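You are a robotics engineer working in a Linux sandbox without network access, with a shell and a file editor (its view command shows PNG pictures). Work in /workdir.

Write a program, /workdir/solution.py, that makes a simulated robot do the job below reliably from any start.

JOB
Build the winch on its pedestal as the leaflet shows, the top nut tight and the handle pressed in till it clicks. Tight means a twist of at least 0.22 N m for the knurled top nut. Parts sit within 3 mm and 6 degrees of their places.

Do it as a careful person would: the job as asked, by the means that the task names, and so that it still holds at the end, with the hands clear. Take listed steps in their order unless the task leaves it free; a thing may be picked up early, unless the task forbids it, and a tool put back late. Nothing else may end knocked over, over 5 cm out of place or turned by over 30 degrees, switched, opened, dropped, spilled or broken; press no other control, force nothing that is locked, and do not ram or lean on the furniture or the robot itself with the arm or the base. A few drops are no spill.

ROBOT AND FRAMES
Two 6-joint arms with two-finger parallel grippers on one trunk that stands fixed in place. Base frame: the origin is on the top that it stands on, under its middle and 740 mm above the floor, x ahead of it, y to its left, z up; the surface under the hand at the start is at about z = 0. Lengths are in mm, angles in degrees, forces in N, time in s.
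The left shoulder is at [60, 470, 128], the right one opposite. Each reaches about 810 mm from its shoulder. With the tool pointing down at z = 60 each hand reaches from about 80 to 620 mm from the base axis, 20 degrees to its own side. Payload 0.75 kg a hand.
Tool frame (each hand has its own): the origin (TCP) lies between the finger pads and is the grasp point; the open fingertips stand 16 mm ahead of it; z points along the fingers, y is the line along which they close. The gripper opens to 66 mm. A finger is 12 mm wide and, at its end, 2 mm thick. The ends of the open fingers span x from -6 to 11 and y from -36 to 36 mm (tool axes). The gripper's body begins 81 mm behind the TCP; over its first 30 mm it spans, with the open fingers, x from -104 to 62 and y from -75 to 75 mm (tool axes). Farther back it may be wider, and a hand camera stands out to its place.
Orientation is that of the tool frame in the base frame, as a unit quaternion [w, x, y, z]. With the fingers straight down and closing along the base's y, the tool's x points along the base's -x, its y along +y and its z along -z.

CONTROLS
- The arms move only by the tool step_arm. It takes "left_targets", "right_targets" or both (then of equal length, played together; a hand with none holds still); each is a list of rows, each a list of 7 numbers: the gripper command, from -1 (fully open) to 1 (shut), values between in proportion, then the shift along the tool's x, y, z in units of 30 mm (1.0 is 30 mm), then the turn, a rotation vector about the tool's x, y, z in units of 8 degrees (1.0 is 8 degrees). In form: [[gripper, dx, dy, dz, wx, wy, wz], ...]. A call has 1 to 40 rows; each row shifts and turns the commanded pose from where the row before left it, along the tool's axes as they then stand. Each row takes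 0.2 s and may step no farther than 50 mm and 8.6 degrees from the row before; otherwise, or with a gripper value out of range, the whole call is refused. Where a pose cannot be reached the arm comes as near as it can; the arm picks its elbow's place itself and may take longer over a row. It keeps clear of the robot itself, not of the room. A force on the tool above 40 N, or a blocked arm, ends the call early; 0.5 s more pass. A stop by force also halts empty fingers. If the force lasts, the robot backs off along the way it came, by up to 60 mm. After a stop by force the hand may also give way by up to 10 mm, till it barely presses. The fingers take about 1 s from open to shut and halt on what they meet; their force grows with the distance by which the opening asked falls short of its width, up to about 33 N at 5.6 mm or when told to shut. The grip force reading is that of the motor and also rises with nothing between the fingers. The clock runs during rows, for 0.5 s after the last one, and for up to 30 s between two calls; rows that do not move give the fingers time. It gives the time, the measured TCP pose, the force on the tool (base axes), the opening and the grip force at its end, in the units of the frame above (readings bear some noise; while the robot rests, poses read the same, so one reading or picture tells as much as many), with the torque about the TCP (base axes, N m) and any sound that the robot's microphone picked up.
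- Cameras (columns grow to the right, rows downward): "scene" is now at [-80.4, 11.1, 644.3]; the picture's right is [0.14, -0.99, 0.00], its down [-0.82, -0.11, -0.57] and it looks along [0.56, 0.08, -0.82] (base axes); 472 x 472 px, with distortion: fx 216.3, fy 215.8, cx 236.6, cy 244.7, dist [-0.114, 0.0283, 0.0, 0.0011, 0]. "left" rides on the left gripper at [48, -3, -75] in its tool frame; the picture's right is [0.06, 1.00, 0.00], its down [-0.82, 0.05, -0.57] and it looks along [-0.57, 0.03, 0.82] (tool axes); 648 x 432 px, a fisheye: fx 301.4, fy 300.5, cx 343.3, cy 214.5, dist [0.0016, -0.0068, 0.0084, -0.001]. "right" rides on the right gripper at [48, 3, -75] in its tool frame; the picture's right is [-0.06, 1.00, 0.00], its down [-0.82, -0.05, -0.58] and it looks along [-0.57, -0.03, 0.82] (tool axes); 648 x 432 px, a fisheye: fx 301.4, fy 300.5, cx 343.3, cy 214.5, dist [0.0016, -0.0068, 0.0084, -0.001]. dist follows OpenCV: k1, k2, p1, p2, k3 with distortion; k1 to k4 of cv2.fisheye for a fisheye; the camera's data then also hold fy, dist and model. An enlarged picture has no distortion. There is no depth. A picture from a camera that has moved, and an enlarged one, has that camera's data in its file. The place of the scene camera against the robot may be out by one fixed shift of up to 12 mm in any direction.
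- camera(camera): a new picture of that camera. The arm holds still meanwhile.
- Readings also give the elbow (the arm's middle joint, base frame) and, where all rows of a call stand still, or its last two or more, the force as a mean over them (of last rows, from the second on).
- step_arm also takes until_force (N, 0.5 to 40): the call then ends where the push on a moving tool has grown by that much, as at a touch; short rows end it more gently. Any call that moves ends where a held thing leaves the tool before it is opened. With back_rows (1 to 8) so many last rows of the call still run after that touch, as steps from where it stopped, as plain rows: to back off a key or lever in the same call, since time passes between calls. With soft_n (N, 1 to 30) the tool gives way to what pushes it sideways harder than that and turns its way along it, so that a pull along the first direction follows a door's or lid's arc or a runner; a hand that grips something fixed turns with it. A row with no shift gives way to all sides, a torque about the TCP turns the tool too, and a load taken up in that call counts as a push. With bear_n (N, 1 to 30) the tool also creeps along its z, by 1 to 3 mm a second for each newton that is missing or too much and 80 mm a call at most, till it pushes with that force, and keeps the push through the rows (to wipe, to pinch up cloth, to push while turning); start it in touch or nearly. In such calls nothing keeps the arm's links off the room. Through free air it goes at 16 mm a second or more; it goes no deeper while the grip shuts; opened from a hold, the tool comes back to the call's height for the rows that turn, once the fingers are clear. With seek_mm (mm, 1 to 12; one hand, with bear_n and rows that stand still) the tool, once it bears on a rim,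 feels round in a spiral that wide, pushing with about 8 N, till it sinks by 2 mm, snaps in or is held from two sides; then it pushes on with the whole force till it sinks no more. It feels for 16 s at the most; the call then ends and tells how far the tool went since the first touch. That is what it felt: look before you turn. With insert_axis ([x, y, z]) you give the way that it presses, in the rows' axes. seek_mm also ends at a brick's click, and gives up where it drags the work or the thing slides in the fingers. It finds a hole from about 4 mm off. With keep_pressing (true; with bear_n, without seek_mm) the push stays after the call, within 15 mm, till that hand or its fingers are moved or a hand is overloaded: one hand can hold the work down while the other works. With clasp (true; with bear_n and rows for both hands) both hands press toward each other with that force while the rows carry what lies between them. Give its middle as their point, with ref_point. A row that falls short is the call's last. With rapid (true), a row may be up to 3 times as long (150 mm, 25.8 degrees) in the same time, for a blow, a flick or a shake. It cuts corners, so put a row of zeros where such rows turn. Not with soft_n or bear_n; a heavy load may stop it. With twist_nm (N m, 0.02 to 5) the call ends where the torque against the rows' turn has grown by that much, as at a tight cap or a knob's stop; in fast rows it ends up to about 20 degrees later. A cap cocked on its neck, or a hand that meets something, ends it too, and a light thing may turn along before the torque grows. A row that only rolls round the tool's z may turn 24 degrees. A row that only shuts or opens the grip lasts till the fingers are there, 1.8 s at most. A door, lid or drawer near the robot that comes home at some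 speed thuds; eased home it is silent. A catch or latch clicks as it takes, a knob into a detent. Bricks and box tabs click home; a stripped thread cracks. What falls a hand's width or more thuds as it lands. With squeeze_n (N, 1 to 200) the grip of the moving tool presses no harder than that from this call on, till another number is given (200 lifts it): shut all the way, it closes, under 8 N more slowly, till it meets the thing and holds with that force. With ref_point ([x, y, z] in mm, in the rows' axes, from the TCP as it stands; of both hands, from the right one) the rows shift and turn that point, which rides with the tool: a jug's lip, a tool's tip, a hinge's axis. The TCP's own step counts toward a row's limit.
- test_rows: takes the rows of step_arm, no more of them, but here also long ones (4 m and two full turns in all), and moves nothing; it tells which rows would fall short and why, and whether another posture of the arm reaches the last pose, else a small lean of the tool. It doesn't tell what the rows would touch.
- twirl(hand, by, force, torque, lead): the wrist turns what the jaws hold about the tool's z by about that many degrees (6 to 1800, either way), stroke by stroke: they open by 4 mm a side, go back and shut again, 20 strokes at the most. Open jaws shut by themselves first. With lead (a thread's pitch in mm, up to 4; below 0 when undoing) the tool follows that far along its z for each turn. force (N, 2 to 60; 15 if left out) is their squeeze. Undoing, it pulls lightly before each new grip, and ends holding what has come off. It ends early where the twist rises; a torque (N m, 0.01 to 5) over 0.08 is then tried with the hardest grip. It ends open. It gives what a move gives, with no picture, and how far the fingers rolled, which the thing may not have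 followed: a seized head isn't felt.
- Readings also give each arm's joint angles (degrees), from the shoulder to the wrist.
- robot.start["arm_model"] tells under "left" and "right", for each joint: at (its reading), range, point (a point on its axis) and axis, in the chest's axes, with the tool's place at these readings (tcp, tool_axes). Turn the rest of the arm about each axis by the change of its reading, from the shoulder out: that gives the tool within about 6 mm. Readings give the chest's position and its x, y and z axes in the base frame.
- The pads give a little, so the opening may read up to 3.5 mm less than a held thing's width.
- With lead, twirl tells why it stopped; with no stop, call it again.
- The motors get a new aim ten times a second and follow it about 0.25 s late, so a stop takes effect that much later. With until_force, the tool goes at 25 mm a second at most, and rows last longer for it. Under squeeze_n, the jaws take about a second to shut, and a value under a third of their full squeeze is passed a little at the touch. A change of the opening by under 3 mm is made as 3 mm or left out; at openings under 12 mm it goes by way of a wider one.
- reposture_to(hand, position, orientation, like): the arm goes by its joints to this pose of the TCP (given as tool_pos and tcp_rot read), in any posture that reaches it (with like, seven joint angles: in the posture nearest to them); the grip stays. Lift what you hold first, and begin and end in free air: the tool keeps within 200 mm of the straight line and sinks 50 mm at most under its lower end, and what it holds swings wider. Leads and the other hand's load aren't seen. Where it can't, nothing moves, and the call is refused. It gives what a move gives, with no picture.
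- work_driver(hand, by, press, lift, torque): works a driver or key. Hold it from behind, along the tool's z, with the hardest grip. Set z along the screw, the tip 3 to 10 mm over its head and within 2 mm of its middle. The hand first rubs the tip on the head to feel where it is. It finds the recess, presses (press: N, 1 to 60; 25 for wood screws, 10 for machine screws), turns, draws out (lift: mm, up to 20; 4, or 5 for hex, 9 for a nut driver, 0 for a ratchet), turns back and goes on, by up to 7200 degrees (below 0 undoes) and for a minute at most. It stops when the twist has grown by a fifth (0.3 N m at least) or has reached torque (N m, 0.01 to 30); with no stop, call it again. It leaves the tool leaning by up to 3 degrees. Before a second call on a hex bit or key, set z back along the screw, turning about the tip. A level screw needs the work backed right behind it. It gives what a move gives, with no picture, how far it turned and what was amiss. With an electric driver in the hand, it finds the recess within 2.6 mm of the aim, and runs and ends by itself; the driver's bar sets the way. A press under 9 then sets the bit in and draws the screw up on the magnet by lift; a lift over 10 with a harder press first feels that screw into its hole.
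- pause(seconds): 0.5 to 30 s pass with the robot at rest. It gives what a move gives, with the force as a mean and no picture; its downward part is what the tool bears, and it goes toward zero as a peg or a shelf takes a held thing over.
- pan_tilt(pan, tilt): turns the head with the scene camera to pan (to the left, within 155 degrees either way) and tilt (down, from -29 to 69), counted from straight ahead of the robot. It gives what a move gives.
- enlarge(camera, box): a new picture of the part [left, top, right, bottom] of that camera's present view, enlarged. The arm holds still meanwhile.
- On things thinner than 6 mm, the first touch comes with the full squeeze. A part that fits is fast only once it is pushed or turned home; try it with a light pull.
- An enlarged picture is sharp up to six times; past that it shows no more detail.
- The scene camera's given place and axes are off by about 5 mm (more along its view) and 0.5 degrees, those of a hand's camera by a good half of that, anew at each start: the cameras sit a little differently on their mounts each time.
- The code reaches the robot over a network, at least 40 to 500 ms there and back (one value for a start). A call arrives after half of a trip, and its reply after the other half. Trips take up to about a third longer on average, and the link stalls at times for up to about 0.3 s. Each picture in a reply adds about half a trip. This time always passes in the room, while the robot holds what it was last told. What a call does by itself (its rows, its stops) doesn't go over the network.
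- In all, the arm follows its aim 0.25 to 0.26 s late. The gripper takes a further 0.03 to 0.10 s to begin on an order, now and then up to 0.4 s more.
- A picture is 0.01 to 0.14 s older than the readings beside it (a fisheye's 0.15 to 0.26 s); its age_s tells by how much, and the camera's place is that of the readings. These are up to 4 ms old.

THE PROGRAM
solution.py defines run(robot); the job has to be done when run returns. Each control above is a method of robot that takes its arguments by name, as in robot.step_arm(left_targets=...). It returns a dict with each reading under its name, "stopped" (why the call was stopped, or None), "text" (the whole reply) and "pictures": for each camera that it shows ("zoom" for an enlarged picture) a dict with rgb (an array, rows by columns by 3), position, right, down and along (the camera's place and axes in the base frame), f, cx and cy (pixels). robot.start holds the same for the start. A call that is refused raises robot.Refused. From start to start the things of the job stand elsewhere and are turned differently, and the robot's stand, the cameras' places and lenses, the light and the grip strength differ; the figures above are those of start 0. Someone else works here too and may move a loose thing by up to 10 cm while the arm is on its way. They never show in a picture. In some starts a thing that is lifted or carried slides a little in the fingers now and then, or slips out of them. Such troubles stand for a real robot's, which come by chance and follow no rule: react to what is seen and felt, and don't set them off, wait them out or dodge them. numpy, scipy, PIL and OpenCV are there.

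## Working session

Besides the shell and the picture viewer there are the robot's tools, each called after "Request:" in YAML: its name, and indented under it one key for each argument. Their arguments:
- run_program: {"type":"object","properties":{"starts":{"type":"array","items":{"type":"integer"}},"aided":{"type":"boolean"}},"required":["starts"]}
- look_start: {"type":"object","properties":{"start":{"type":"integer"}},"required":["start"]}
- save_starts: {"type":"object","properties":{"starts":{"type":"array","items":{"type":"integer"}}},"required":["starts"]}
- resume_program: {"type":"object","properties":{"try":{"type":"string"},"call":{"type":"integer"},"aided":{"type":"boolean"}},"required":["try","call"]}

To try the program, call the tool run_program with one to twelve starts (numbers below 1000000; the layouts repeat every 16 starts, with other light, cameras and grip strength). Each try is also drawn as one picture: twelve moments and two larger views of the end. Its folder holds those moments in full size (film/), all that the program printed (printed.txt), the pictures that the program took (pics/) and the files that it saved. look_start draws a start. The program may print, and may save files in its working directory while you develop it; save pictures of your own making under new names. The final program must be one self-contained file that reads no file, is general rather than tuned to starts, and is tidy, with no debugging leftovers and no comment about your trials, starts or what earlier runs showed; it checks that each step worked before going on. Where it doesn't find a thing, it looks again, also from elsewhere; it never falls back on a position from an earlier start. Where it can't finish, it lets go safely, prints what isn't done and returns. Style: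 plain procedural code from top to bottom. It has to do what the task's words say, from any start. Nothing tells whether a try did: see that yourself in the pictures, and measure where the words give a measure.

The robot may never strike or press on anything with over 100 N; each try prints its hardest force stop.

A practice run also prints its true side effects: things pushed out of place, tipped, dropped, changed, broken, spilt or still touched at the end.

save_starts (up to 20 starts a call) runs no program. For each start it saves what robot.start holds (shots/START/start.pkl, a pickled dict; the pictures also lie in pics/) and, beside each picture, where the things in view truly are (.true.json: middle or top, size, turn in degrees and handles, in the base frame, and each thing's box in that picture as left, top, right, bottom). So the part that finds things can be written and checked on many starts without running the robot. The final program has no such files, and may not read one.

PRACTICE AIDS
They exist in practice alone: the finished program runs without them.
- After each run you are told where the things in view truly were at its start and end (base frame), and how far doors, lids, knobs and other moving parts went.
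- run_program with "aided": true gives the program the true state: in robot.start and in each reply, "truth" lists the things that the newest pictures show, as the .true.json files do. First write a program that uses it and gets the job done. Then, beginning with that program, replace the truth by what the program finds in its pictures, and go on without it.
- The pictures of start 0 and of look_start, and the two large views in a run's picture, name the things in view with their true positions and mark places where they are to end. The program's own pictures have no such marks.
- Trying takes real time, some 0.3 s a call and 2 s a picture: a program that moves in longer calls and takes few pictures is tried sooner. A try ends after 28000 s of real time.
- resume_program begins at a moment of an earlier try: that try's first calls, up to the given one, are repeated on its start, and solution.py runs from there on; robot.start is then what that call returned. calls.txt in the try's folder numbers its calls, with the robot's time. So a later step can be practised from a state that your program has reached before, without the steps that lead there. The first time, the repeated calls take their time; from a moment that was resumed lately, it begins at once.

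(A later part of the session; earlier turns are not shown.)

```bash
cd /workdir; cat src/80_handle.py src/90_run.py
```

```text
# ---------------------------------------------------------------- taking and putting

def face(h, point, distances=(150, 190), elevations=(85, 70, 55), near=None, unlike=()):
    """Takes a hand to where its camera looks at a point, in a posture near the one given and from none of some
    places, and opens it there."""
    options = viewing_poses(h, point, 66, distances, elevations)
    for eye in unlike:
        options = options[norm(camera_pose(h, options)[:, :3, 3] - eye, axis=1) > 0.5 * distances[0]]
    if not len(options):
        raise Trouble('the %s camera cannot get a look' % h)
    eyes = camera_pose(h, options)[:, :3, 3] - point
    steep = eyes[:, 2] / norm(eyes, axis=1)
    near = ARM[h]['q'] if near is None else near
    travel(h, options[(abs(options - near).max(1) / 100 - 3 * steep + norm(eyes, axis=1) / 200).argmin()])
    set_fingers(h, 66)


def examine(h, thing, search):
    """Measures a resting part from where the hand is. Tells whether it is there."""
    found, share = refined([picture_of(h, thing, search + 4)], thing, search)
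    if share > 0.4:
        thing['pose'] = found
    return share > 0.4


def hold(h, thing, holds):
    """Notes what a hand holds, and its pose in the hand's frame."""
    balls = part_balls(thing['kind'])
    ARM[h].update(thing=thing, holds=holds, load=np.c_[carry(holds, balls[:, :3]), balls[:, 3]],
                  weight=KINDS[thing['kind']].get('weight', 0.05))
    thing.update(state='held', hand=h)


def part_with(h, at, state):
    """Notes that a hand no longer holds its part, and where that is."""
    ARM[h]['thing'].update(pose=at, state=state)
    ARM[h].update(thing=None, load=None, weight=0, bias=np.zeros(6))


def open_up(h, kind):
    """Lets go and draws the hand back."""
    set_fingers(h, min(ARM[h]['width'] + 10, 66))
    glide(h, backed_off(kind, hand_pose(h), 30), 0.3)


def look_closely(h, thing, near=None):
    """Measures a loose part from close by, in a posture near the one given; the long handle from two places.
    Returns how far it had been misjudged."""
    kind, before, pictures = thing['kind'], thing['pose'], []
    long = kind == 'handle'
    park(OTHER[h])
    for attempt in range(2 + long):
        face(h, carry(before, grip_point(kind)), (260, 320) if long else (150, 190), near=near,
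             unlike=[picture['pose'][:3, 3] for picture in pictures])
        pictures.append(picture_of(h, thing, 14 + 10 * long))
        note_keep(pictures[-1], long)  #D
        found, share = refined(pictures[-1 - long:], thing, 10) if attempt >= long else (before, 0)
        note('closely', kind, share, gap(before, found, grip_point(kind)))  #D
        if share > 0.4:
            thing['pose'] = found
            return gap(before, found, grip_point(kind))
    thing['state'] = 'lost'
    JOB['not there'].append((kind, before))
    raise Trouble('the %s is not where it was' % kind)


def grasp(h, thing, plan):
    """Shuts a hand on a resting part."""
    kind = thing['kind']

    def goal(back=0):
        return backed_off(kind, gripping(thing, thing['pose'] @ plan['spin'], plan), back)
    set_fingers(h, plan['opening'])
    travel(h, joints_for(h, goal(30)))
    if not examine(h, thing, 4) and thing['state'] == 'loose':
        raise Trouble('the %s is not under the hand' % kind)
    glide(h, goal(KINDS[kind]['bite'] + 5))
    settle(h, goal(KINDS[kind]['bite'] + 4), (3, 0, 14), 1.5, 2, tries=3)
    glide(h, goal(1.5))
    settle(h, goal(), (3, 0, 14), 0.7, 0.7, 1.0)
    note('at grip', *DBG['settle'])  #D
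    if norm(gap(goal(), hand_pose(h), (3, 0, 14))[:3]) > 3.5:
        glide(h, goal(30), 0.3)
        raise Trouble('the fingers do not get round the %s' % kind)
    set_fingers(h, 0)
    note('gripped', kind, ARM[h]['width'], ARM[h]['reply'][h + '_finger_force'], gap(goal(), hand_pose(h)))  #D
    if not -4.5 < ARM[h]['width'] - plan['width'] < 3.5:
        open_up(h, kind)
        raise Trouble('the fingers did not shut well on the %s' % kind)


def take(h, thing, plan):
    kind = thing['kind']
    grasp(h, thing, plan)
    thing['pose'] = thing['pose'] @ plan['spin']
    holds = inv(hand_pose(h)) @ thing['pose']
    hold(h, thing, shift(0, -carry(holds @ plan['grip'], (3, 0, 10))[1], 0) @ holds)
    glide(h, shift(0, 0, lift_for(kind)) @ hand_pose(h), 0.3)


def check_hold(h, thing):
    """Measures where a part sits in the fingers now."""
    alike = KINDS[thing['kind']].get('alike', 0)
    pads = inv(ARM[h]['holds']) @ shift(3, 0, 10)
    variants = pads @ about(1, np.arange(-12, 13, 2)) @ inv(pads) if thing['kind'] == 'handle' else about(2, [0])
    found, share = measure([picture_of(h, thing, 6)], thing, [3, 3, 3, 3, 3, 3 if alike else 0.01], 3,
                           about(2, np.arange(-10, 12, 2.5)) if thing['kind'] == 'gear' else variants)
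    if share > 0.4:
        hold(h, thing, inv(hand_pose(h)) @ found)
    return share


def sight_seat(h, step, seat):
    """A seat as this arm sees it from here, measured by the edges round about it."""
    carrier = built(step['on'])
    point = carry(seat, (0, 0, min(step['clear'], POST_TOP - seat[2, 3])))
    around = np.vstack([circle(30, z, point[:2], 12)[:, :3] for z in (point[2] + 5, point[2] - 15)])
    picture = snap(h, carry(inv(camera_pose(h, ARM[h]['q'])), around), 0)
    found, share = measure([picture], carrier, [4, 4, 3, 0.5, 0.5, 0.5 if carrier is JOB['base'] else 4], 4,
                           pivot=carry(inv(carrier['pose']), point))
    if share < 0.35:
        return seat
    moved = found @ inv(carrier['pose'])
    return shift(*carry(moved, point) - point) @ seat @ about(2, heading(moved[:, 0]))


def spot(h, thing):
    """The other hand's camera looks from two sides at how a held part stands to the one that it goes over."""
    g, kind = OTHER[h], thing['kind']
    below = built(KINDS[kind]['over'])
    mouth = carry(below['pose'], grip_point(below['kind']))
    top = carry(pose_of(thing), (0, 0, height_of(kind)))[2]
    around = np.vstack([circle(radius_of(kind) + 26, z, mouth[:2], 12)[:, :3] for z in (mouth[2] - 25, top + 6)])
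    set_fingers(g, 66)
    options = viewing_poses(g, around.mean(0), 66, np.array((150, 220)) + (top - mouth[2]) / 2, (8, 18, 28, 38), 12)
    rays = camera_pose(g, options)[:, :3, 3] - mouth
    holder = arm_balls(h, ARM[h]['q'][None], ARM[h]['width'])[0]
    cost = np.array([100.0 * ((cdist(mouth + np.outer(np.linspace(0.2, 1, 17), ray), holder[:, :3]) - holder[:, 3]).min() < 25)
                     for ray in rays]) + norm(rays, axis=1) / 100 + rays[:, 2] / 100
    across = abs(np.sin(np.radians(heading(rays)[:, None] - heading(rays))))
    far = abs(options[:, None] - options).max(2) + abs(options - ARM[g]['q']).max(1)[:, None]
    pictures = []
    for k in np.unravel_index((cost[:, None] + cost + far / 100 - 8 * across).argmin(), across.shape) if len(rays) else ():
        travel(g, options[k])
        picture = snap(g, carry(inv(camera_pose(g, ARM[g]['q'])), around), 0)
        found, share = measure([picture], below, [4, 4, 4, 0.01, 0.01, 0.01], 5)
        if share > 0.4:
            picture['pose'] = below['pose'] @ inv(found) @ picture['pose']
            pictures.append(picture)
    if pictures:
        found, share = measure(pictures, thing, [4, 4, 4, 2, 3, 2 if 'alike' in KINDS[kind] else 0.01], 8,
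                               within=radius_of(kind) + 1)
        if share > 0.3:
            hold(h, thing, inv(hand_pose(h)) @ found)


def press_handle(h, thing, seat):
    """The other hand presses on the head of the held handle, harder and harder. Tells whether it clicked."""
    g = OTHER[h]
    arm, tip = ARM[g], (3, 0, 16)
    score, goal = press_option(g, thing, seat, ARM[h]['q'])
    if score < -60:
        raise Trouble('no room to press the handle')
    set_fingers(g, 0)
    travel(g, joints_for(g, shift(0, 0, 35) @ goal))
    glide(g, shift(0, 0, 19) @ goal)
    settle(g, shift(0, 0, 18) @ goal, tip, 1, 2, 2, 5)
    hover, rest, JOB['clicked'] = arm['aim'], arm['force'][2], False
    for depth in range(4, 110, 4):
        stopped = play(g, [solve_chain(g, shift(0, 0, -depth) @ chain(g, hover)[2])] * 2)
        note('  push', depth, gap(goal, hand_pose(g), tip)[:3], arm['force'], ARM[h]['force'], gap(seat, pose_of(thing))[:3])  #D
        on_rim = gap(goal, hand_pose(g), tip)[2] > 7
        if stopped or JOB['clicked'] or arm['force'][2] - rest > (20 if on_rim else 42):
            break
    play(g, spaced(g, [arm['aim'], hover], 0.3) + [hover] * 2)
    glide(g, shift(0, 0, 45) @ goal)
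    return JOB['clicked']


def press_down(h, goal, point, tries=4):
    """Lowers the hand toward a pose, pushing no more than lightly. Returns how far short it stays."""
    arm = ARM[h]
    free = arm['bias']
    rate = slopes(lambda q: carry(hand_pose(h, q), point), arm['q'])[1]
    for attempt in range(tries):
        short = gap(goal, hand_pose(h), point)[2]
        if short < 0.8:
            break
        creep(h, shift(0, 0, max(short - 3, 0)) @ goal, point, np.array([0.5, 0.5, 0.7, 0.8, 0.8, 0.8]))
        wound = rate @ (arm['bias'] - free)
        arm['bias'] = free + (arm['bias'] - free) * min(1, 2.5 / (norm(wound) + 1e-9))
        note('  press', gap(goal, hand_pose(h), point), wound, ARM[h]['force'])  #D
    short = gap(goal, hand_pose(h), point)[2]
    if short > 1.5:
        arm['bias'] = free
    return short


def slide_down(h, goal, point):
    """Lowers the hand to a pose in stages, easing it on where it sticks. Returns how far short it stays."""
    short = gap(goal, hand_pose(h), point)[2]
    while short > 5:
        stage = shift(0, 0, max(short - 15, 2)) @ goal
        glide(h, stage, 0.15)
        note('  slide', gap(stage, hand_pose(h), point), ARM[h]['reply'][h + '_force'])  #D
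        if gap(stage, hand_pose(h), point)[2] > 4 and press_down(h, stage, point) > 4:
            return gap(goal, hand_pose(h), point)[2]
        short = gap(goal, hand_pose(h), point)[2]
    return press_down(h, goal, point)


def put_in(h, thing, step, plan):
    """Brings a held part over its seat, looks, and lowers it; where it does not enter, it tries round about."""
    arm, kind = ARM[h], thing['kind']
    seat = nominal = seat_of(step) @ about(2, plan['seat_spin'])
    entry, mouth = step['entry'], (0, 0, step['clear'] - step['entry'] if kind != 'ring' else 0)

    def hand_at(height, aside=(0, 0)):
        return shift(*aside, height) @ seat @ inv(arm['holds'])
    travel(h, joints_for(h, hand_at(step['clear'] + 14)))
    depth = max(entry - 5, plan['release']) if kind != 'handle' else 0
    for attempt, aside in enumerate(SEARCH_PATTERN if kind != 'handle' else SEARCH_PATTERN[:1] * 4):
        if attempt in (0, 1, 2, 8) or kind == 'handle':
            if attempt:
                glide(h, hand_at(step['clear'] + 12), 0.3)
            check_hold(h, thing)
            if 'over' in KINDS[kind]:
                settle(h, hand_at(step['clear'] + 9), arm['holds'][:3, 3], 2, 3, 1, 4)
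                spot(h, thing)
            else:
                seat = sight_seat(h, step, nominal)
            if step['clear'] > entry:
                settle(h, hand_at(step['clear'] + 10), arm['holds'][:3, 3], 1.5, 3, 1, 4)
                slide_down(h, hand_at(entry + 6), arm['holds'][:3, 3])
        glide(h, hand_at(entry + 4, aside), 0.3)
        point = carry(arm['holds'], mouth)
        settle(h, hand_at(entry + 2.5, aside), point, 0.4, 1.2, 0.7)
        note('over', *DBG['settle'])  #D
        if press_down(h, hand_at(depth, aside), point, 6 + 4 * (kind == 'handle')) < 1.5 or kind == 'handle':
            if kind != 'handle' or press_handle(h, thing, seat):
                break
    else:
        glide(h, hand_at(step['clear'] + 14), 0.3)
        raise Trouble('the %s does not go in' % kind)
    note('in at attempt', attempt)  #D
    if depth > plan['release'] + 1:
        slide_down(h, hand_at(plan['release'], aside), point)
    part_with(h, nominal, 'built')
    thing['step'] = step
    open_up(h, kind)


def set_down(h, at):
    """Sets what a hand holds down at a resting pose."""
    arm, thing = ARM[h], ARM[h]['thing']
    travel(h, joints_for(h, shift(0, 0, lift_for(thing['kind'])) @ at @ inv(arm['holds'])))
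    check_hold(h, thing)
    goal, foot = at @ inv(arm['holds']), arm['holds'][:3, 3]
    glide(h, shift(0, 0, 7 + 2 * at[2, 3]) @ goal, 0.3)
    settle(h, shift(0, 0, 5 + 2 * at[2, 3]) @ goal, foot, 1.5, 1.5, 1, 5)
    slide_down(h, shift(0, 0, -1) @ goal, foot)
    part_with(h, shift(*(pose_of(thing) - at)[:2, 3], 0) @ at, 'loose')
    open_up(h, thing['kind'])


# ---------------------------------------------------------------- checking and turning built parts

def turn_in_thought(thing, angle):
    """Notes that a built part, with what it carries, has turned about its axis."""
    change = thing['pose'] @ about(2, angle) @ inv(thing['pose'])
    for other in JOB['things']:
        if other is thing or other['state'] == 'built' and other['step']['on'] == thing['kind']:
            other['pose'] = change @ other['pose']


def inspect(h, thing):
    """Tells whether a built part is on its seat, and notes how it is turned there."""
    kind, seat = thing['kind'], thing['pose']
    point, eyes = carry(seat, grip_point(kind)), []
    for attempt in range(4):
        if attempt or kind in ('drum', 'handle'):
            face(h, point, (260, 320) if kind == 'handle' else (170, 220), (75, 60, 45), unlike=eyes)
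        eyes.append(camera_pose(h, ARM[h]['q'])[:3, 3])
        seen = examine(h, thing, 6 if kind == 'drum' else 4)
        off, thing['pose'] = gap(seat, thing['pose']), seat
        note('inspect', kind, seen, off)  #D
        if seen and norm(off[:3]) < 5:
            turn_in_thought(thing, off[5] * (kind in ('drum', 'feeder', 'handle')))
            return True
    return False


def stroke(thing, angle, lead=0, **options):
    """Grips a built part and turns it toward an angle, following a thread's lead. Returns the hand, how far it
    turned, and whether it was stopped."""
    plan = stroke_plan(thing, angle)
    note_plan(thing, plan)  #D
    h, seat = plan['hand'], thing['pose']
    park(OTHER[h])
    try:
        grasp(h, thing, plan)
    except Trouble:
        JOB['tried'].append(plan)
        raise
    finally:
        axis, thing['pose'] = thing['pose'], seat
    start, angles = hand_pose(h), np.linspace(0, plan['angle'], 2 + int(abs(plan['angle']) / 5))[1:]
    way = shift(0, 0, lead * angles / 360) @ axis @ about(2, angles) @ inv(axis) @ start
    stopped = follow(h, joints_for(h, way), 0.5, 2, **options)
    turned = gap(start, hand_pose(h))[5]
    note('stroke', thing['kind'], plan['angle'], turned, stopped, ARM[h]['force'], ARM[h]['reply'][h + '_moment'])  #D
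    turn_in_thought(thing, turned)
    open_up(h, thing['kind'])
    return h, turned, bool(stopped)


def turn_to(thing, wanted):
    """Turns a built part till its pictures show that it heads this way on the pedestal."""
    share = KINDS[thing['kind']]['alike'] / 360
    for attempt in range(8):
        angle = wrap((wanted - heading((inv(JOB['pedestal']) @ thing['pose'])[:, 0])) / share) * share
        if abs(angle) < 1.5 + 0.3 * attempt:
            return
        if not inspect(stroke(thing, angle)[0], thing):
            raise Trouble('the %s is not seen on its seat' % thing['kind'])
    raise Trouble('the %s does not turn to its place' % thing['kind'])


def tighten(nut):
    """Screws the nut down, stroke by stroke, till the twist stops the hand and stops it again at once."""
    stops = 0
    for attempt in range(40):
        h, turned, stopped = stroke(nut, -40 if stops else -130, THREAD_LEAD, twist_nm=NUT_TWIST)
        height = max(nut['pose'][2, 3] + THREAD_LEAD * turned / 360, NUT_TIGHT)
        nut['pose'] = shift(0, 0, height - nut['pose'][2, 3]) @ nut['pose']
        stops = stops + 1 if stopped else 0
        if stops > 1 and abs(turned) < 20:
            nut['pose'] = shift(0, 0, NUT_TIGHT - height) @ nut['pose']
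            if inspect(h, nut):
                return
    raise Trouble('the nut does not get tight')


# ---------------------------------------------------------------- the steps

def ways_in(thing, step):
    """The ways in which a hand can put a part in. The drum is turned if its pocket is out of reach."""
    places, carrier = place_options(thing, step), built(step['on'])
    for angle in [sign * size for size in range(20, 180, 15) for sign in (1, -1)] * (not places and step['on'] == 'drum'):
        turn_in_thought(carrier, angle)
        best = max([place['score'] for place in place_options(thing, step)], default=0)
        turn_in_thought(carrier, -angle)
        if best > 6:
            turn_to(carrier, heading((inv(JOB['pedestal']) @ carrier['pose'])[:, 0]) + angle)
            return place_options(thing, step)
    return places


def choose(step):
    """A loose part of the step's kind and the best plan for it: straight to its seat, or else to a better place."""
    loose = [thing for thing in JOB['things'] if thing['kind'] == step['kind'] and thing['state'] == 'loose']
    if not loose:
        raise Trouble('no %s is to be seen' % step['kind'])
    places = ways_in(loose[0], step)
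    plan = best_of(direct_plan(thing, thing['pose'], places) for thing in loose)
    if not plan or plan['ease'] < 12:
        wanted = plan['ease'] + 3 if plan else 0
        plan = best_of(relay_plan(thing, [taking for taking in takings_of(thing) if taking['ease'] > wanted], places)
                       for thing in ([plan['thing']] if plan else loose)) or plan
    if not plan:
        raise Trouble('no way to bring the %s in' % step['kind'])
    return plan


def fit_part(step):
    """Takes a part of the step's kind, by way of a better place if need be, and puts it on its seat."""
    kind = step['kind']
    for attempt in range(8):
        plan = choose(step)
        h, thing = plan['hand'], plan['thing']
        note_plan(thing, plan)  #D
        misjudged = look_closely(h, thing, joints_for(h, thing['pose'] @ plan['spin'] @ plan['grip']))
        if norm(misjudged[3:]) > 4 or norm(misjudged[:3]) > 4:
            score, spin = pick_option(h, thing, thing['pose'], plan)
            if score < 0:
                continue
            plan['spin'] = spin
        JOB['tried'].append(plan)
        take(h, thing, plan)
        if 'relay' in plan:
            set_down(h, plan['relay'])
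            JOB['tried'].pop()
            continue
        put_in(h, thing, step, plan)
        if not inspect(h, thing):
            thing['state'] = 'lost'
            raise Trouble('the %s is not on its seat' % kind)
        return
    raise Trouble('no way to bring the %s in' % kind)


def clear_hands():
    """Sets what a hand still holds back down, and draws both arms back."""
    for h in HANDS:
        if ARM[h]['thing']:
            park(OTHER[h])
            set_down(h, ARM[h]['thing']['pose'])
    for h in sorted(HANDS, key=lambda h: -hand_pose(h)[2, 3]):
        park(h)


def persist(action, *arguments):
    """Does a step. After a mishap it clears the hands, looks for what is lost and tries again in another way."""
    JOB['tried'] = []
    for attempt in range(8):
        try:
            if attempt:
                clear_hands()
                lost = [thing['pose'][:2, 3] for thing in JOB['things'] if thing['state'] == 'lost']
                survey([lost[0] + aside for aside in ((0, 0), (70, 70), (-70, -70))] if lost else ())
            return action(*arguments)
        except (Trouble, JOB['robot'].Refused) as trouble:
            reason = str(trouble)
            note('TROUBLE', reason)  #D
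            note_state('trouble')  #D
    raise Trouble(reason)


def size_up(handle):
    """The handle lies in the way till the last step, so its pose has to be known well from the first."""
    if handle['state'] == 'lost':
        raise Trouble('no handle is to be seen')
    look_closely('left' if carry(handle['pose'], grip_point('handle'))[1] > 0 else 'right', handle)


def get_ready():
    """Finds the pedestal, learns where the hands truly are, and finds the parts."""
    JOB['unknown'] = unsurveyed(190, 500)
    clear_hands()
    find_pedestal()
    JOB['unknown'] = unsurveyed(140, JOB['pedestal'][0, 3] + 190)
    for h in HANDS:
        find_fingers(h)
        calibrate(h)
        park(h)
    views = survey()
    JOB['unknown'] = strange_blocks(views) + JOB['unknown'][1:] * missing('leaflet')
    note('strange', len(JOB['unknown']), list(JOB['furniture']))  #D
    persist(size_up, JOB['things'][-1])


def build(first=0):
    for number, step in enumerate(STEPS[first:], first):
        kind, JOB['done'] = step['kind'], number
        note_state('step%02d' % number)  #D
        if kind == 'deep jaw':
            persist(turn_to, built('drum'), 90)
        persist(fit_part, step)
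        if kind in ('feeder', 'handle'):
            persist(turn_to, built(kind), step['seat'][3])
        if kind == 'nut':
            persist(tighten, built(kind))
    JOB['done'] = len(STEPS)


def run(robot):
    wake_up(robot)
    JOB['done'] = 0
    try:
        get_ready()
        build()
    except (Trouble, robot.Refused) as trouble:
        print('Not done: %s. Still to fit: %s.' % (trouble, ', '.join(step['kind'] for step in STEPS[JOB['done']:])))
    try:
        clear_hands()
    except (Trouble, robot.Refused) as trouble:
        print('The hands could not be cleared: %s.' % trouble)
    note_end()  #D
```

```bash
cd /workdir; cat src/30_paths.py src/40_vision.py
```

```text
# ---------------------------------------------------------------- keeping clear
# An obstacle is an upright rounded block: x, y, turn, half length, half width, rounding, top.

def block(x, y, radius, top, turn=0, length=0, width=0):
    return [x, y, turn, length, width, radius, top]


def hand_balls(width):
    """Balls (x, y, z, radius) that stand for a gripper with its fingers this far apart."""
    balls = []
    for z in (16, 10, 3, -5, -14, -24, -34, -45):
        k = (16 - z) / 61
        for x in np.linspace(-4 - 22 * k, 9 + 20 * k, 3 + int(4 * k)):
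            balls += [(x, s * (width / 2 + t), z, 0) for s in (-1, 1) for t in (0, 2.5 + 21.5 * k)]
    balls += [(x, s * (width / 2 + t), -58, 0) for x in (-19, 0, 19) for s in (-1, 1) for t in (0, 12, 24)]
    balls += [(x, y, z, 0) for x, z in ((19, -70), (0, -70), (-19, -70), (30, -94), (-30, -94))
              for y in np.linspace(-75, 75, 13)]
    balls += [(x, y, z, 0) for x, z in ((-87, -90), (-95, -93), (-104, -113), (-68, -130), (-70, -97), (-50, -100))
              for y in (-22, -7, 7, 22)]
    balls += [(x, y, z, 0) for x, z in ((54, -70), (63, -83), (50, -93), (41, -80)) for y in (-11, 0, 11)]
    balls += [(0, y, -115, 33) for y in (-15, 15)] + [(0, 0, z, 36) for z in (-145, -175, -200, -225)]
    return np.array(balls, float)


def distances(balls, obstacles):
    """How far each ball is from the nearest obstacle."""
    o = np.array(obstacles, float).reshape(-1, 7)
    flat = balls.reshape(-1, 4)
    near = flat[:, 2] - flat[:, 3]
    for x, y, turn, length, width, radius, top in o:
        size = np.hypot(length, width) + radius + 80
        k = np.flatnonzero((abs(flat[:, 0] - x) < size) & (abs(flat[:, 1] - y) < size) & (flat[:, 2] < top + 80))
        local = abs((flat[k, :2] - (x, y)) @ about(2, turn)[:2, :2])
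        side = norm(np.maximum(local - (length, width), 0), axis=1) - radius
        above = flat[k, 2] - top
        apart = np.where((side > 0) & (above > 0), np.hypot(side, above), np.maximum(side, above))
        near[k] = np.minimum(near[k], apart - flat[k, 3])
    return near.reshape(balls.shape[:-1])


def arm_balls(h, q, width, load=None):
    """The balls of a hand, of what it holds and of its forearm, at a stack of joint readings."""
    own = hand_balls(width) if load is None else np.vstack([hand_balls(width), load])
    elbow, wrist, _ = chain(h, q + ARM[h]['errors'][:6])
    forearm = np.stack([elbow[:, :3, 3] * k + wrist[:, :3, 3] * (1 - k) for k in np.linspace(0.15, 1, 6)], 1)
    centres = np.concatenate([carry(hand_pose(h, q), own[:, :3]), forearm + ARM[h]['errors'][6:9]], 1)
    radii = np.broadcast_to(np.r_[own[:, 3], [42] * 6], centres.shape[:2])
    return np.dstack([centres, radii])


def present_balls(h):
    return arm_balls(h, ARM[h]['q'][None], ARM[h]['width'], ARM[h]['load'])[0]


def clearance(h, q, width, obstacles, load=None, tips=0, theirs=None):
    """The least distance of an arm from the obstacles, the top and the other arm, for a stack of joint readings.
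    The fingers' ends count as so much (tips) farther off; theirs are the other arm's balls, if not its present ones."""
    q = np.atleast_2d(q)
    clear = np.full(len(q), -99.0)
    ok = joint_room(q) > -10
    if ok.any():
        balls = arm_balls(h, q[ok], width, load)
        apart = distances(balls, obstacles)
        own = hand_balls(width)
        apart[:, :len(own)] += tips * np.clip((own[:, 2] + 20) / 30, 0, 1)
        clear[ok] = apart.min(1)
    theirs = present_balls(OTHER[h]) if theirs is None else theirs
    if ok.any() and len(theirs):
        theirs = np.vstack([theirs[theirs[:, 3] > 0], theirs[::5]])
        mine = np.concatenate([balls[:, ::4], balls[:, -12:]], 1)
        between = cdist(mine[..., :3].reshape(-1, 3), theirs[:, :3]) - theirs[:, 3] - mine[..., 3].reshape(-1, 1)
        clear[ok] = np.minimum(clear[ok], between.reshape(len(mine), -1).min(1) - 20)
    return clear


def risen(h, q, height):
    """A way straight up by this height, drawn in toward the shoulder where the arm's reach ends."""
    start = hand_pose(h, q)
    inward = SHOULDER[h][:2] - start[:2, 3]
    way, drawn = [], 0
    for up in np.arange(20, height + 10, 20):
        pulls = drawn + np.arange(0, 45, 4.0)
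        x, y = np.outer(inward / norm(inward), pulls)
        options = joints_for(h, shift(x, y, up) @ start)
        good = (joint_room(options) > min(1, joint_room(q) - 1)) & (abs(options - q).max(1) < 90)
        if not good.any():
            break
        q, drawn = options[good.argmax()], pulls[good.argmax()]
        way.append(q)
    return way


def escape(h, q, obstacles):
    """A way from the joint readings q out into free air, each step toward the most room."""
    arm = ARM[h]
    way, clear = [q], clearance(h, q, arm['width'], obstacles, arm['load'])[0]
    while clear < FREE_AIR + 4 and len(way) < 20:
        options = joints_for(h, shift(*ESCAPE_STEPS.T) @ hand_pose(h, way[-1]))
        good = (joint_room(options) > min(1, joint_room(q) - 1)) & (abs(options - way[-1]).max(1) < 25)
        clears = np.where(good, clearance(h, options, arm['width'], obstacles, arm['load']), -99)
        best = (clears + 0.25 * ESCAPE_STEPS[:, 2]).argmax()
        if clears[best] < clear - 0.5:
            break
        way.append(options[best])
        clear = clears[best]
    return way


def through(knots):
    return [q for a, b in zip(knots, knots[1:]) for q in np.linspace(a, b, 3 + int(abs(b - a).max() / 2.5))[1:]]


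def detour(h, ends, clear_of, wanted):
    """The shortest way between two postures that keeps a wanted clearance, by way of a posture round about each:
    for choice one straight above it. None if there is none."""
    random, knots, costs = np.random.default_rng(0), [], []
    for q in ends:
        above = np.array([q] + risen(h, q, 320)[1::2])
        around = above[random.integers(len(above), size=70)] + random.normal(size=(70, 6)) * np.linspace(3, 35, 70)[:, None]
        options = np.vstack([above, np.clip(around, JOINT_RANGE[0] + 5, JOINT_RANGE[1] - 5)])
        good = (clear_of(options) >= wanted) & (joint_room(options) > min(1, joint_room(q) - 1))
        knots.append(options[good])
        costs.append((norm(options - q, axis=1) + 50 * (np.arange(len(options)) >= len(above)))[good])
    cost = costs[0][:, None] + cdist(*knots) + costs[1]
    for attempt in range(120 if cost.size else 0):
        i, j = np.unravel_index(cost.argmin(), cost.shape)
        if np.isinf(cost[i, j]):
            break
        stops = [ends[0], knots[0][i], knots[1][j], ends[1]]
        for leg, blocked in ((0, np.s_[i]), (2, np.s_[:, j]), (1, np.s_[i, j])):
            if clear_of(through(stops[leg:leg + 2])).min() < wanted:
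                cost[blocked] = np.inf
                break
        else:
            return through(stops)
    return None


def route(h, goal, obstacles):
    """A clear way to the joint readings goal: straight, or else out into free air, round about and in again."""
    arm = ARM[h]

    def clear_of(way):
        return clearance(h, np.array(way), arm['width'], obstacles, arm['load'])
    way = through([arm['q'], goal])
    hands = hand_pose(h, np.array(way))[:, :3, 3]
    wanted = [clear_of(q) - 2 + 0.25 * norm(hands - hand_pose(h, q)[:3, 3], axis=1) for q in (arm['q'], goal)]
    if (clear_of(way) > np.minimum(FREE_AIR, np.min(wanted, 0))).all():
        return way
    out, back = escape(h, arm['q'], obstacles), escape(h, goal, obstacles)
    for wanted in (FREE_AIR, 14):
        way = detour(h, (out[-1], back[-1]), clear_of, min(wanted, clear_of([out[-1], back[-1]]).min() - 2))
        if way:
            return out[1:] + way + back[-2::-1]
    raise Trouble('no clear way for the %s arm' % h)


def travel(h, goal):
    """Takes an arm through free air to the joint readings goal."""
    arm = ARM[h]
    if arm['adrift']:
        reposture(h, arm['aim'])
    stopped = follow(h, route(h, goal, all_obstacles()), 0.7 if arm['load'] is not None else 1.0, 3)
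    if stopped:
        raise Trouble('the %s arm was stopped on its way: %s' % (h, stopped))


def park(h):
    if abs(ARM[h]['q'] - PARK_POSTURE).max() > 5:
        travel(h, PARK_POSTURE)


# ---------------------------------------------------------------- cameras

def given_pose(picture):
    m = shift(*picture['position'])
    u, _, v = np.linalg.svd(np.array([picture['right'], picture['down'], picture['along']], float).T)
    m[:3, :3] = u @ v
    return m


def project(picture, points):
    """The pixels of points given in the camera's own frame."""
    x, y, z = points[..., 0], points[..., 1], points[..., 2]
    k = picture.get('dist')
    if picture.get('model') == 'fisheye':
        r = np.hypot(x, y) + 1e-9
        angle = np.arctan2(r, z)
        scale = angle * np.polyval([k[3], k[2], k[1], k[0], 1], angle ** 2) / r
        u, v = x * scale, y * scale
    else:
        u, v = x / np.maximum(z, 1e-3), y / np.maximum(z, 1e-3)
        if k is not None:
            r2 = np.minimum(u * u + v * v, 4)
            scale = np.polyval([k[4], k[1], k[0], 1], r2)
            u, v = (u * scale + 2 * k[2] * u * v + k[3] * (r2 + 2 * u * u),
                    v * scale + 2 * k[3] * u * v + k[2] * (r2 + 2 * v * v))
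    return np.stack([picture['f'] * u + picture['cx'], picture.get('fy', picture['f']) * v + picture['cy']], -1)


def pixels(picture, points):
    """The pixels of points of the room."""
    return project(picture, carry(inv(picture['pose']), points))


def snap(camera, points=None, margin=10):
    """A new picture; with points (in the camera's own frame), an enlarged one that takes them in."""
    if points is None:
        reply = JOB['robot'].camera(camera=camera)
    else:
        whole = JOB['lens'][camera]
        size = np.array(whole['rgb'].shape[1::-1])
        spots = np.clip(project(whole, np.asarray(points, float)), 0, size)
        half = np.clip(np.ptp(spots, axis=0).max() / 2 + margin, 40, size.min() / 2)
        middle = np.clip((spots.min(0) + spots.max(0)) / 2, half, size - half)
        reply = JOB['robot'].enlarge(camera=camera, box=[int(v) for v in np.r_[middle - half, middle + half]])
    picture = dict(next(iter(reply['pictures'].values())), camera=camera)
    if camera in ARM:
        picture.update(q=ARM[camera]['q'], width=ARM[camera]['width'], pose=camera_pose(camera, ARM[camera]['q']))
    else:
        picture['pose'] = given_pose(picture)
    note_picture(picture, reply)  #D
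    return picture


def sample(image, spots):
    spots = spots.astype(np.float32)
    return cv2.remap(image, spots[..., 0], spots[..., 1], cv2.INTER_LINEAR, borderMode=cv2.BORDER_REPLICATE)


def tones(picture):
    """Log brightness and two colour differences, in which an edge is as strong in shade as in light."""
    if 'tones' not in picture:
        level = np.log(cv2.GaussianBlur(picture['rgb'].astype(np.float32), (0, 0), 1.0) + 4) / 2
        picture['tones'] = np.dstack([level.mean(2), 1.5 * (level[..., 0] - level[..., 1]), level[..., 1] - level[..., 2]])
    return picture['tones']


# ---------------------------------------------------------------- fitting a thing's edges to pictures
# Edges are rows of a point and the direction of the edge there, in the thing's own frame.

def circle(radius, z, centre=(0, 0), count=40):
    a = (np.arange(count) + 0.5) * 2 * np.pi / count
    return np.c_[centre[0] + radius * np.cos(a), centre[1] + radius * np.sin(a), np.full(count, z),
                 -np.sin(a), np.cos(a), np.zeros(count)]


def segment(a, b, count=8):
    a, b = np.array(a, float), np.array(b, float)
    return np.c_[a + (np.arange(count)[:, None] + 0.5) / count * (b - a), np.tile((b - a) / norm(b - a), (count, 1))]


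def polygon(corners, z, spacing=1.5):
    corners = np.c_[corners, np.full(len(corners), z)]
    return np.vstack([segment(a, b, 1 + int(norm(b - a) / spacing)) for a, b in zip(corners, np.roll(corners, -1, 0))])


def flanks(low, high, eye, count=10):
    """The two outlines, seen from the eye, of an upright cylinder or cone between two circles (radius, height)."""
    (r0, z0), (r1, z1) = low, high
    at_eye = r0 + (r1 - r0) * (eye[2] - z0) / (z1 - z0)
    spread = np.degrees(np.arccos(np.clip(at_eye / (norm(eye[:2]) + 1e-9), -1, 1)))
    ways = [about(2, heading(eye) + s * spread)[:2, 0] for s in (-1, 1)]
    return np.vstack([segment([*r0 * way, z0], [*r1 * way, z1], count) for way in ways])


def behind(points, eye, radius, low, high, centre=(0, 0)):
    """Which points an upright cylinder hides from the eye."""
    ray, start = eye - points[:, :3], points[:, :2] - centre
    a, b = (ray[:, :2] ** 2).sum(1) + 1e-9, (start * ray[:, :2]).sum(1)
    square = b * b - a * ((start ** 2).sum(1) - radius ** 2)
    root = np.sqrt(np.maximum(square, 0))
    levels = np.sort((np.array([low, high]) - points[:, 2:3]) / (ray[:, 2:] + 1e-9), axis=1)
    enter = np.maximum(np.maximum((-b - root) / a, levels[:, 0]), 0)
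    return (square > 0) & (np.minimum(np.minimum((root - b) / a, levels[:, 1]), 1) > enter)


def edge_pixels(picture, seen, edges):
    """Where edges lie in a picture, and their normals; seen is the thing's pose in the camera's frame."""
    spots = project(picture, carry(seen, edges[:, :3]))
    along = project(picture, carry(seen, edges[:, :3] + 0.1 * edges[:, 3:6])) - spots
    along /= norm(along, axis=1, keepdims=True) + 1e-12
    return spots, along[:, ::-1] * [-1, 1]


def uncovered(picture, spots, border=4):
    """Which pixels lie in the picture and are not behind the camera's own fingers."""
    height, width = picture['rgb'].shape[:2]
    inside = ((spots > border) & (spots < (width - border - 1, height - border - 1))).all(-1)
    if 'fingers' not in picture:
        picture['fingers'] = finger_mask(picture)
    return inside & (picture['fingers'][np.clip(spots[..., 1], 0, height - 1).astype(int),
                                        np.clip(spots[..., 0], 0, width - 1).astype(int)] == 0)


def nearest_edges(picture, spots, normals, reach):
    """How far along each normal the likeliest edge of the picture lies, and its strength."""
    steps = np.arange(-reach - 2, reach + 3.0)
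    across = spots[:, None] + steps[:, None] * normals[:, None]
    strip = sum(sample(tones(picture), across + k * normals[:, None, ::-1] * [-1, 1]) for k in (-2, 0, 2)) / 3
    slope = norm(strip[:, 2:] - strip[:, :-2], axis=2) / 2
    peaks = (slope[:, 1:-1] >= slope[:, 2:]) & (slope[:, 1:-1] > slope[:, :-2])
    score = peaks * np.sqrt(slope[:, 1:-1]) * np.exp(-(steps[2:-2] / reach) ** 2)
    rows, best = np.arange(len(spots)), score.argmax(1) + 1
    before, top, after = slope[rows, best - 1], slope[rows, best], slope[rows, best + 1]
    offset = steps[best + 1] + np.clip(0.5 * (before - after) / (before - 2 * top + after - 1e-12), -0.5, 0.5)
    return offset, top * (score.max(1) > 0)


def fit_edges(pictures, edges_from, seen_in, x, spread, reaches=(10, 6, 4, 3), prior=None):
    """Fits the numbers x so that a thing's edges lie on those of the pictures. seen_in(x, picture) is the thing's
    pose in the camera's frame, edges_from(eye, picture) its visible edges, spread how far x may be from the prior.
    Returns x, the share of the visible edges that were met, their number, and what the pictures tell about x."""
    x = np.array(x, float)
    prior = x.copy() if prior is None else prior
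    stiffness = np.diag(1 / np.asarray(spread, float) ** 2)
    for reach in reaches:
        misses, effects, count = [np.zeros(0)], [np.zeros((0, len(x)))], 0
        for picture in pictures:
            seen = seen_in(x, picture)
            edges = edges_from(inv(seen)[:3, 3], picture)
            spots, normals = edge_pixels(picture, seen, edges)
            keep = uncovered(picture, spots)
            if not keep.any():
                continue
            edges, spots, normals = edges[keep], spots[keep], normals[keep]
            offset, strength = nearest_edges(picture, spots, normals, reach)
            effect = slopes(lambda y: (project(picture, carry(seen_in(y, picture), edges[:, :3])) * normals).sum(1), x)[1]
            misses.append(-offset[strength > FAINTEST_EDGE])
            effects.append(effect[strength > FAINTEST_EDGE])
            count += len(edges)
        miss, effect, change = np.concatenate(misses), np.vstack(effects), np.zeros(len(x))
        for scale in np.linspace(reach / 2, reach / 5, 8):
            weight = 1 / (1 + ((miss + effect @ change) / scale) ** 2) ** 2
            told = effect.T @ (effect * weight[:, None])
            change = -np.linalg.solve(told + stiffness, effect.T @ (weight * miss) + stiffness @ (x - prior))
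        x += change
    return x, (abs(miss + effect @ change) < 1.2).sum() / max(count, 1), count, told


def slide_to_match(picture, guesses, edges, reach):
    """Of some guesses at a thing's pose in the camera's frame, the one that matches the picture best when it is
    slid by up to reach pixels. Returns its index, the slide and the match."""
    shrink = max(1.0, reach / 30)
    key = ('ridges', round(shrink, 1))
    shrink = key[1]
    if key not in picture:
        small = cv2.resize(tones(picture), None, fx=1 / shrink, fy=1 / shrink, interpolation=cv2.INTER_AREA)
        small = cv2.GaussianBlur(small, (0, 0), 1.0)
        free = uncovered(picture, (np.dstack(np.meshgrid(*map(np.arange, small.shape[1::-1]))) + 0.5) * shrink)
        gx, gy = cv2.Sobel(small, -1, 1, 0) / 8, cv2.Sobel(small, -1, 0, 1) / 8
        picture[key] = []
        for a in np.arange(8) * np.pi / 8:
            ridge = norm(gx * np.float32(np.cos(a)) + gy * np.float32(np.sin(a)), axis=2)
            ridge /= ridge + 0.02
            picture[key].append(np.pad((ridge - cv2.GaussianBlur(ridge, (0, 0), 6)) * free, 70))
    ridges, r = picture[key], int(reach / shrink) + 1
    best = None
    for index, seen in enumerate(guesses):
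        spots, normals = edge_pixels(picture, seen, edges)
        match = np.zeros((2 * r + 1, 2 * r + 1), np.float32)
        corners = np.round((spots + 0.5) / shrink - 0.5).astype(int) + 70 - r
        for (u, v), k in zip(corners, np.round(heading(normals) / 22.5).astype(int) % 8):
            if 0 <= u < ridges[k].shape[1] - 2 * r and 0 <= v < ridges[k].shape[0] - 2 * r:
                match += ridges[k][v:v + 2 * r + 1, u:u + 2 * r + 1]
        v, u = np.unravel_index(match.argmax(), match.shape)
        if best is None or match[v, u] / len(edges) > best[2]:
            best = index, np.array([u - r, v - r]) * shrink, match[v, u] / len(edges)
    return best
```

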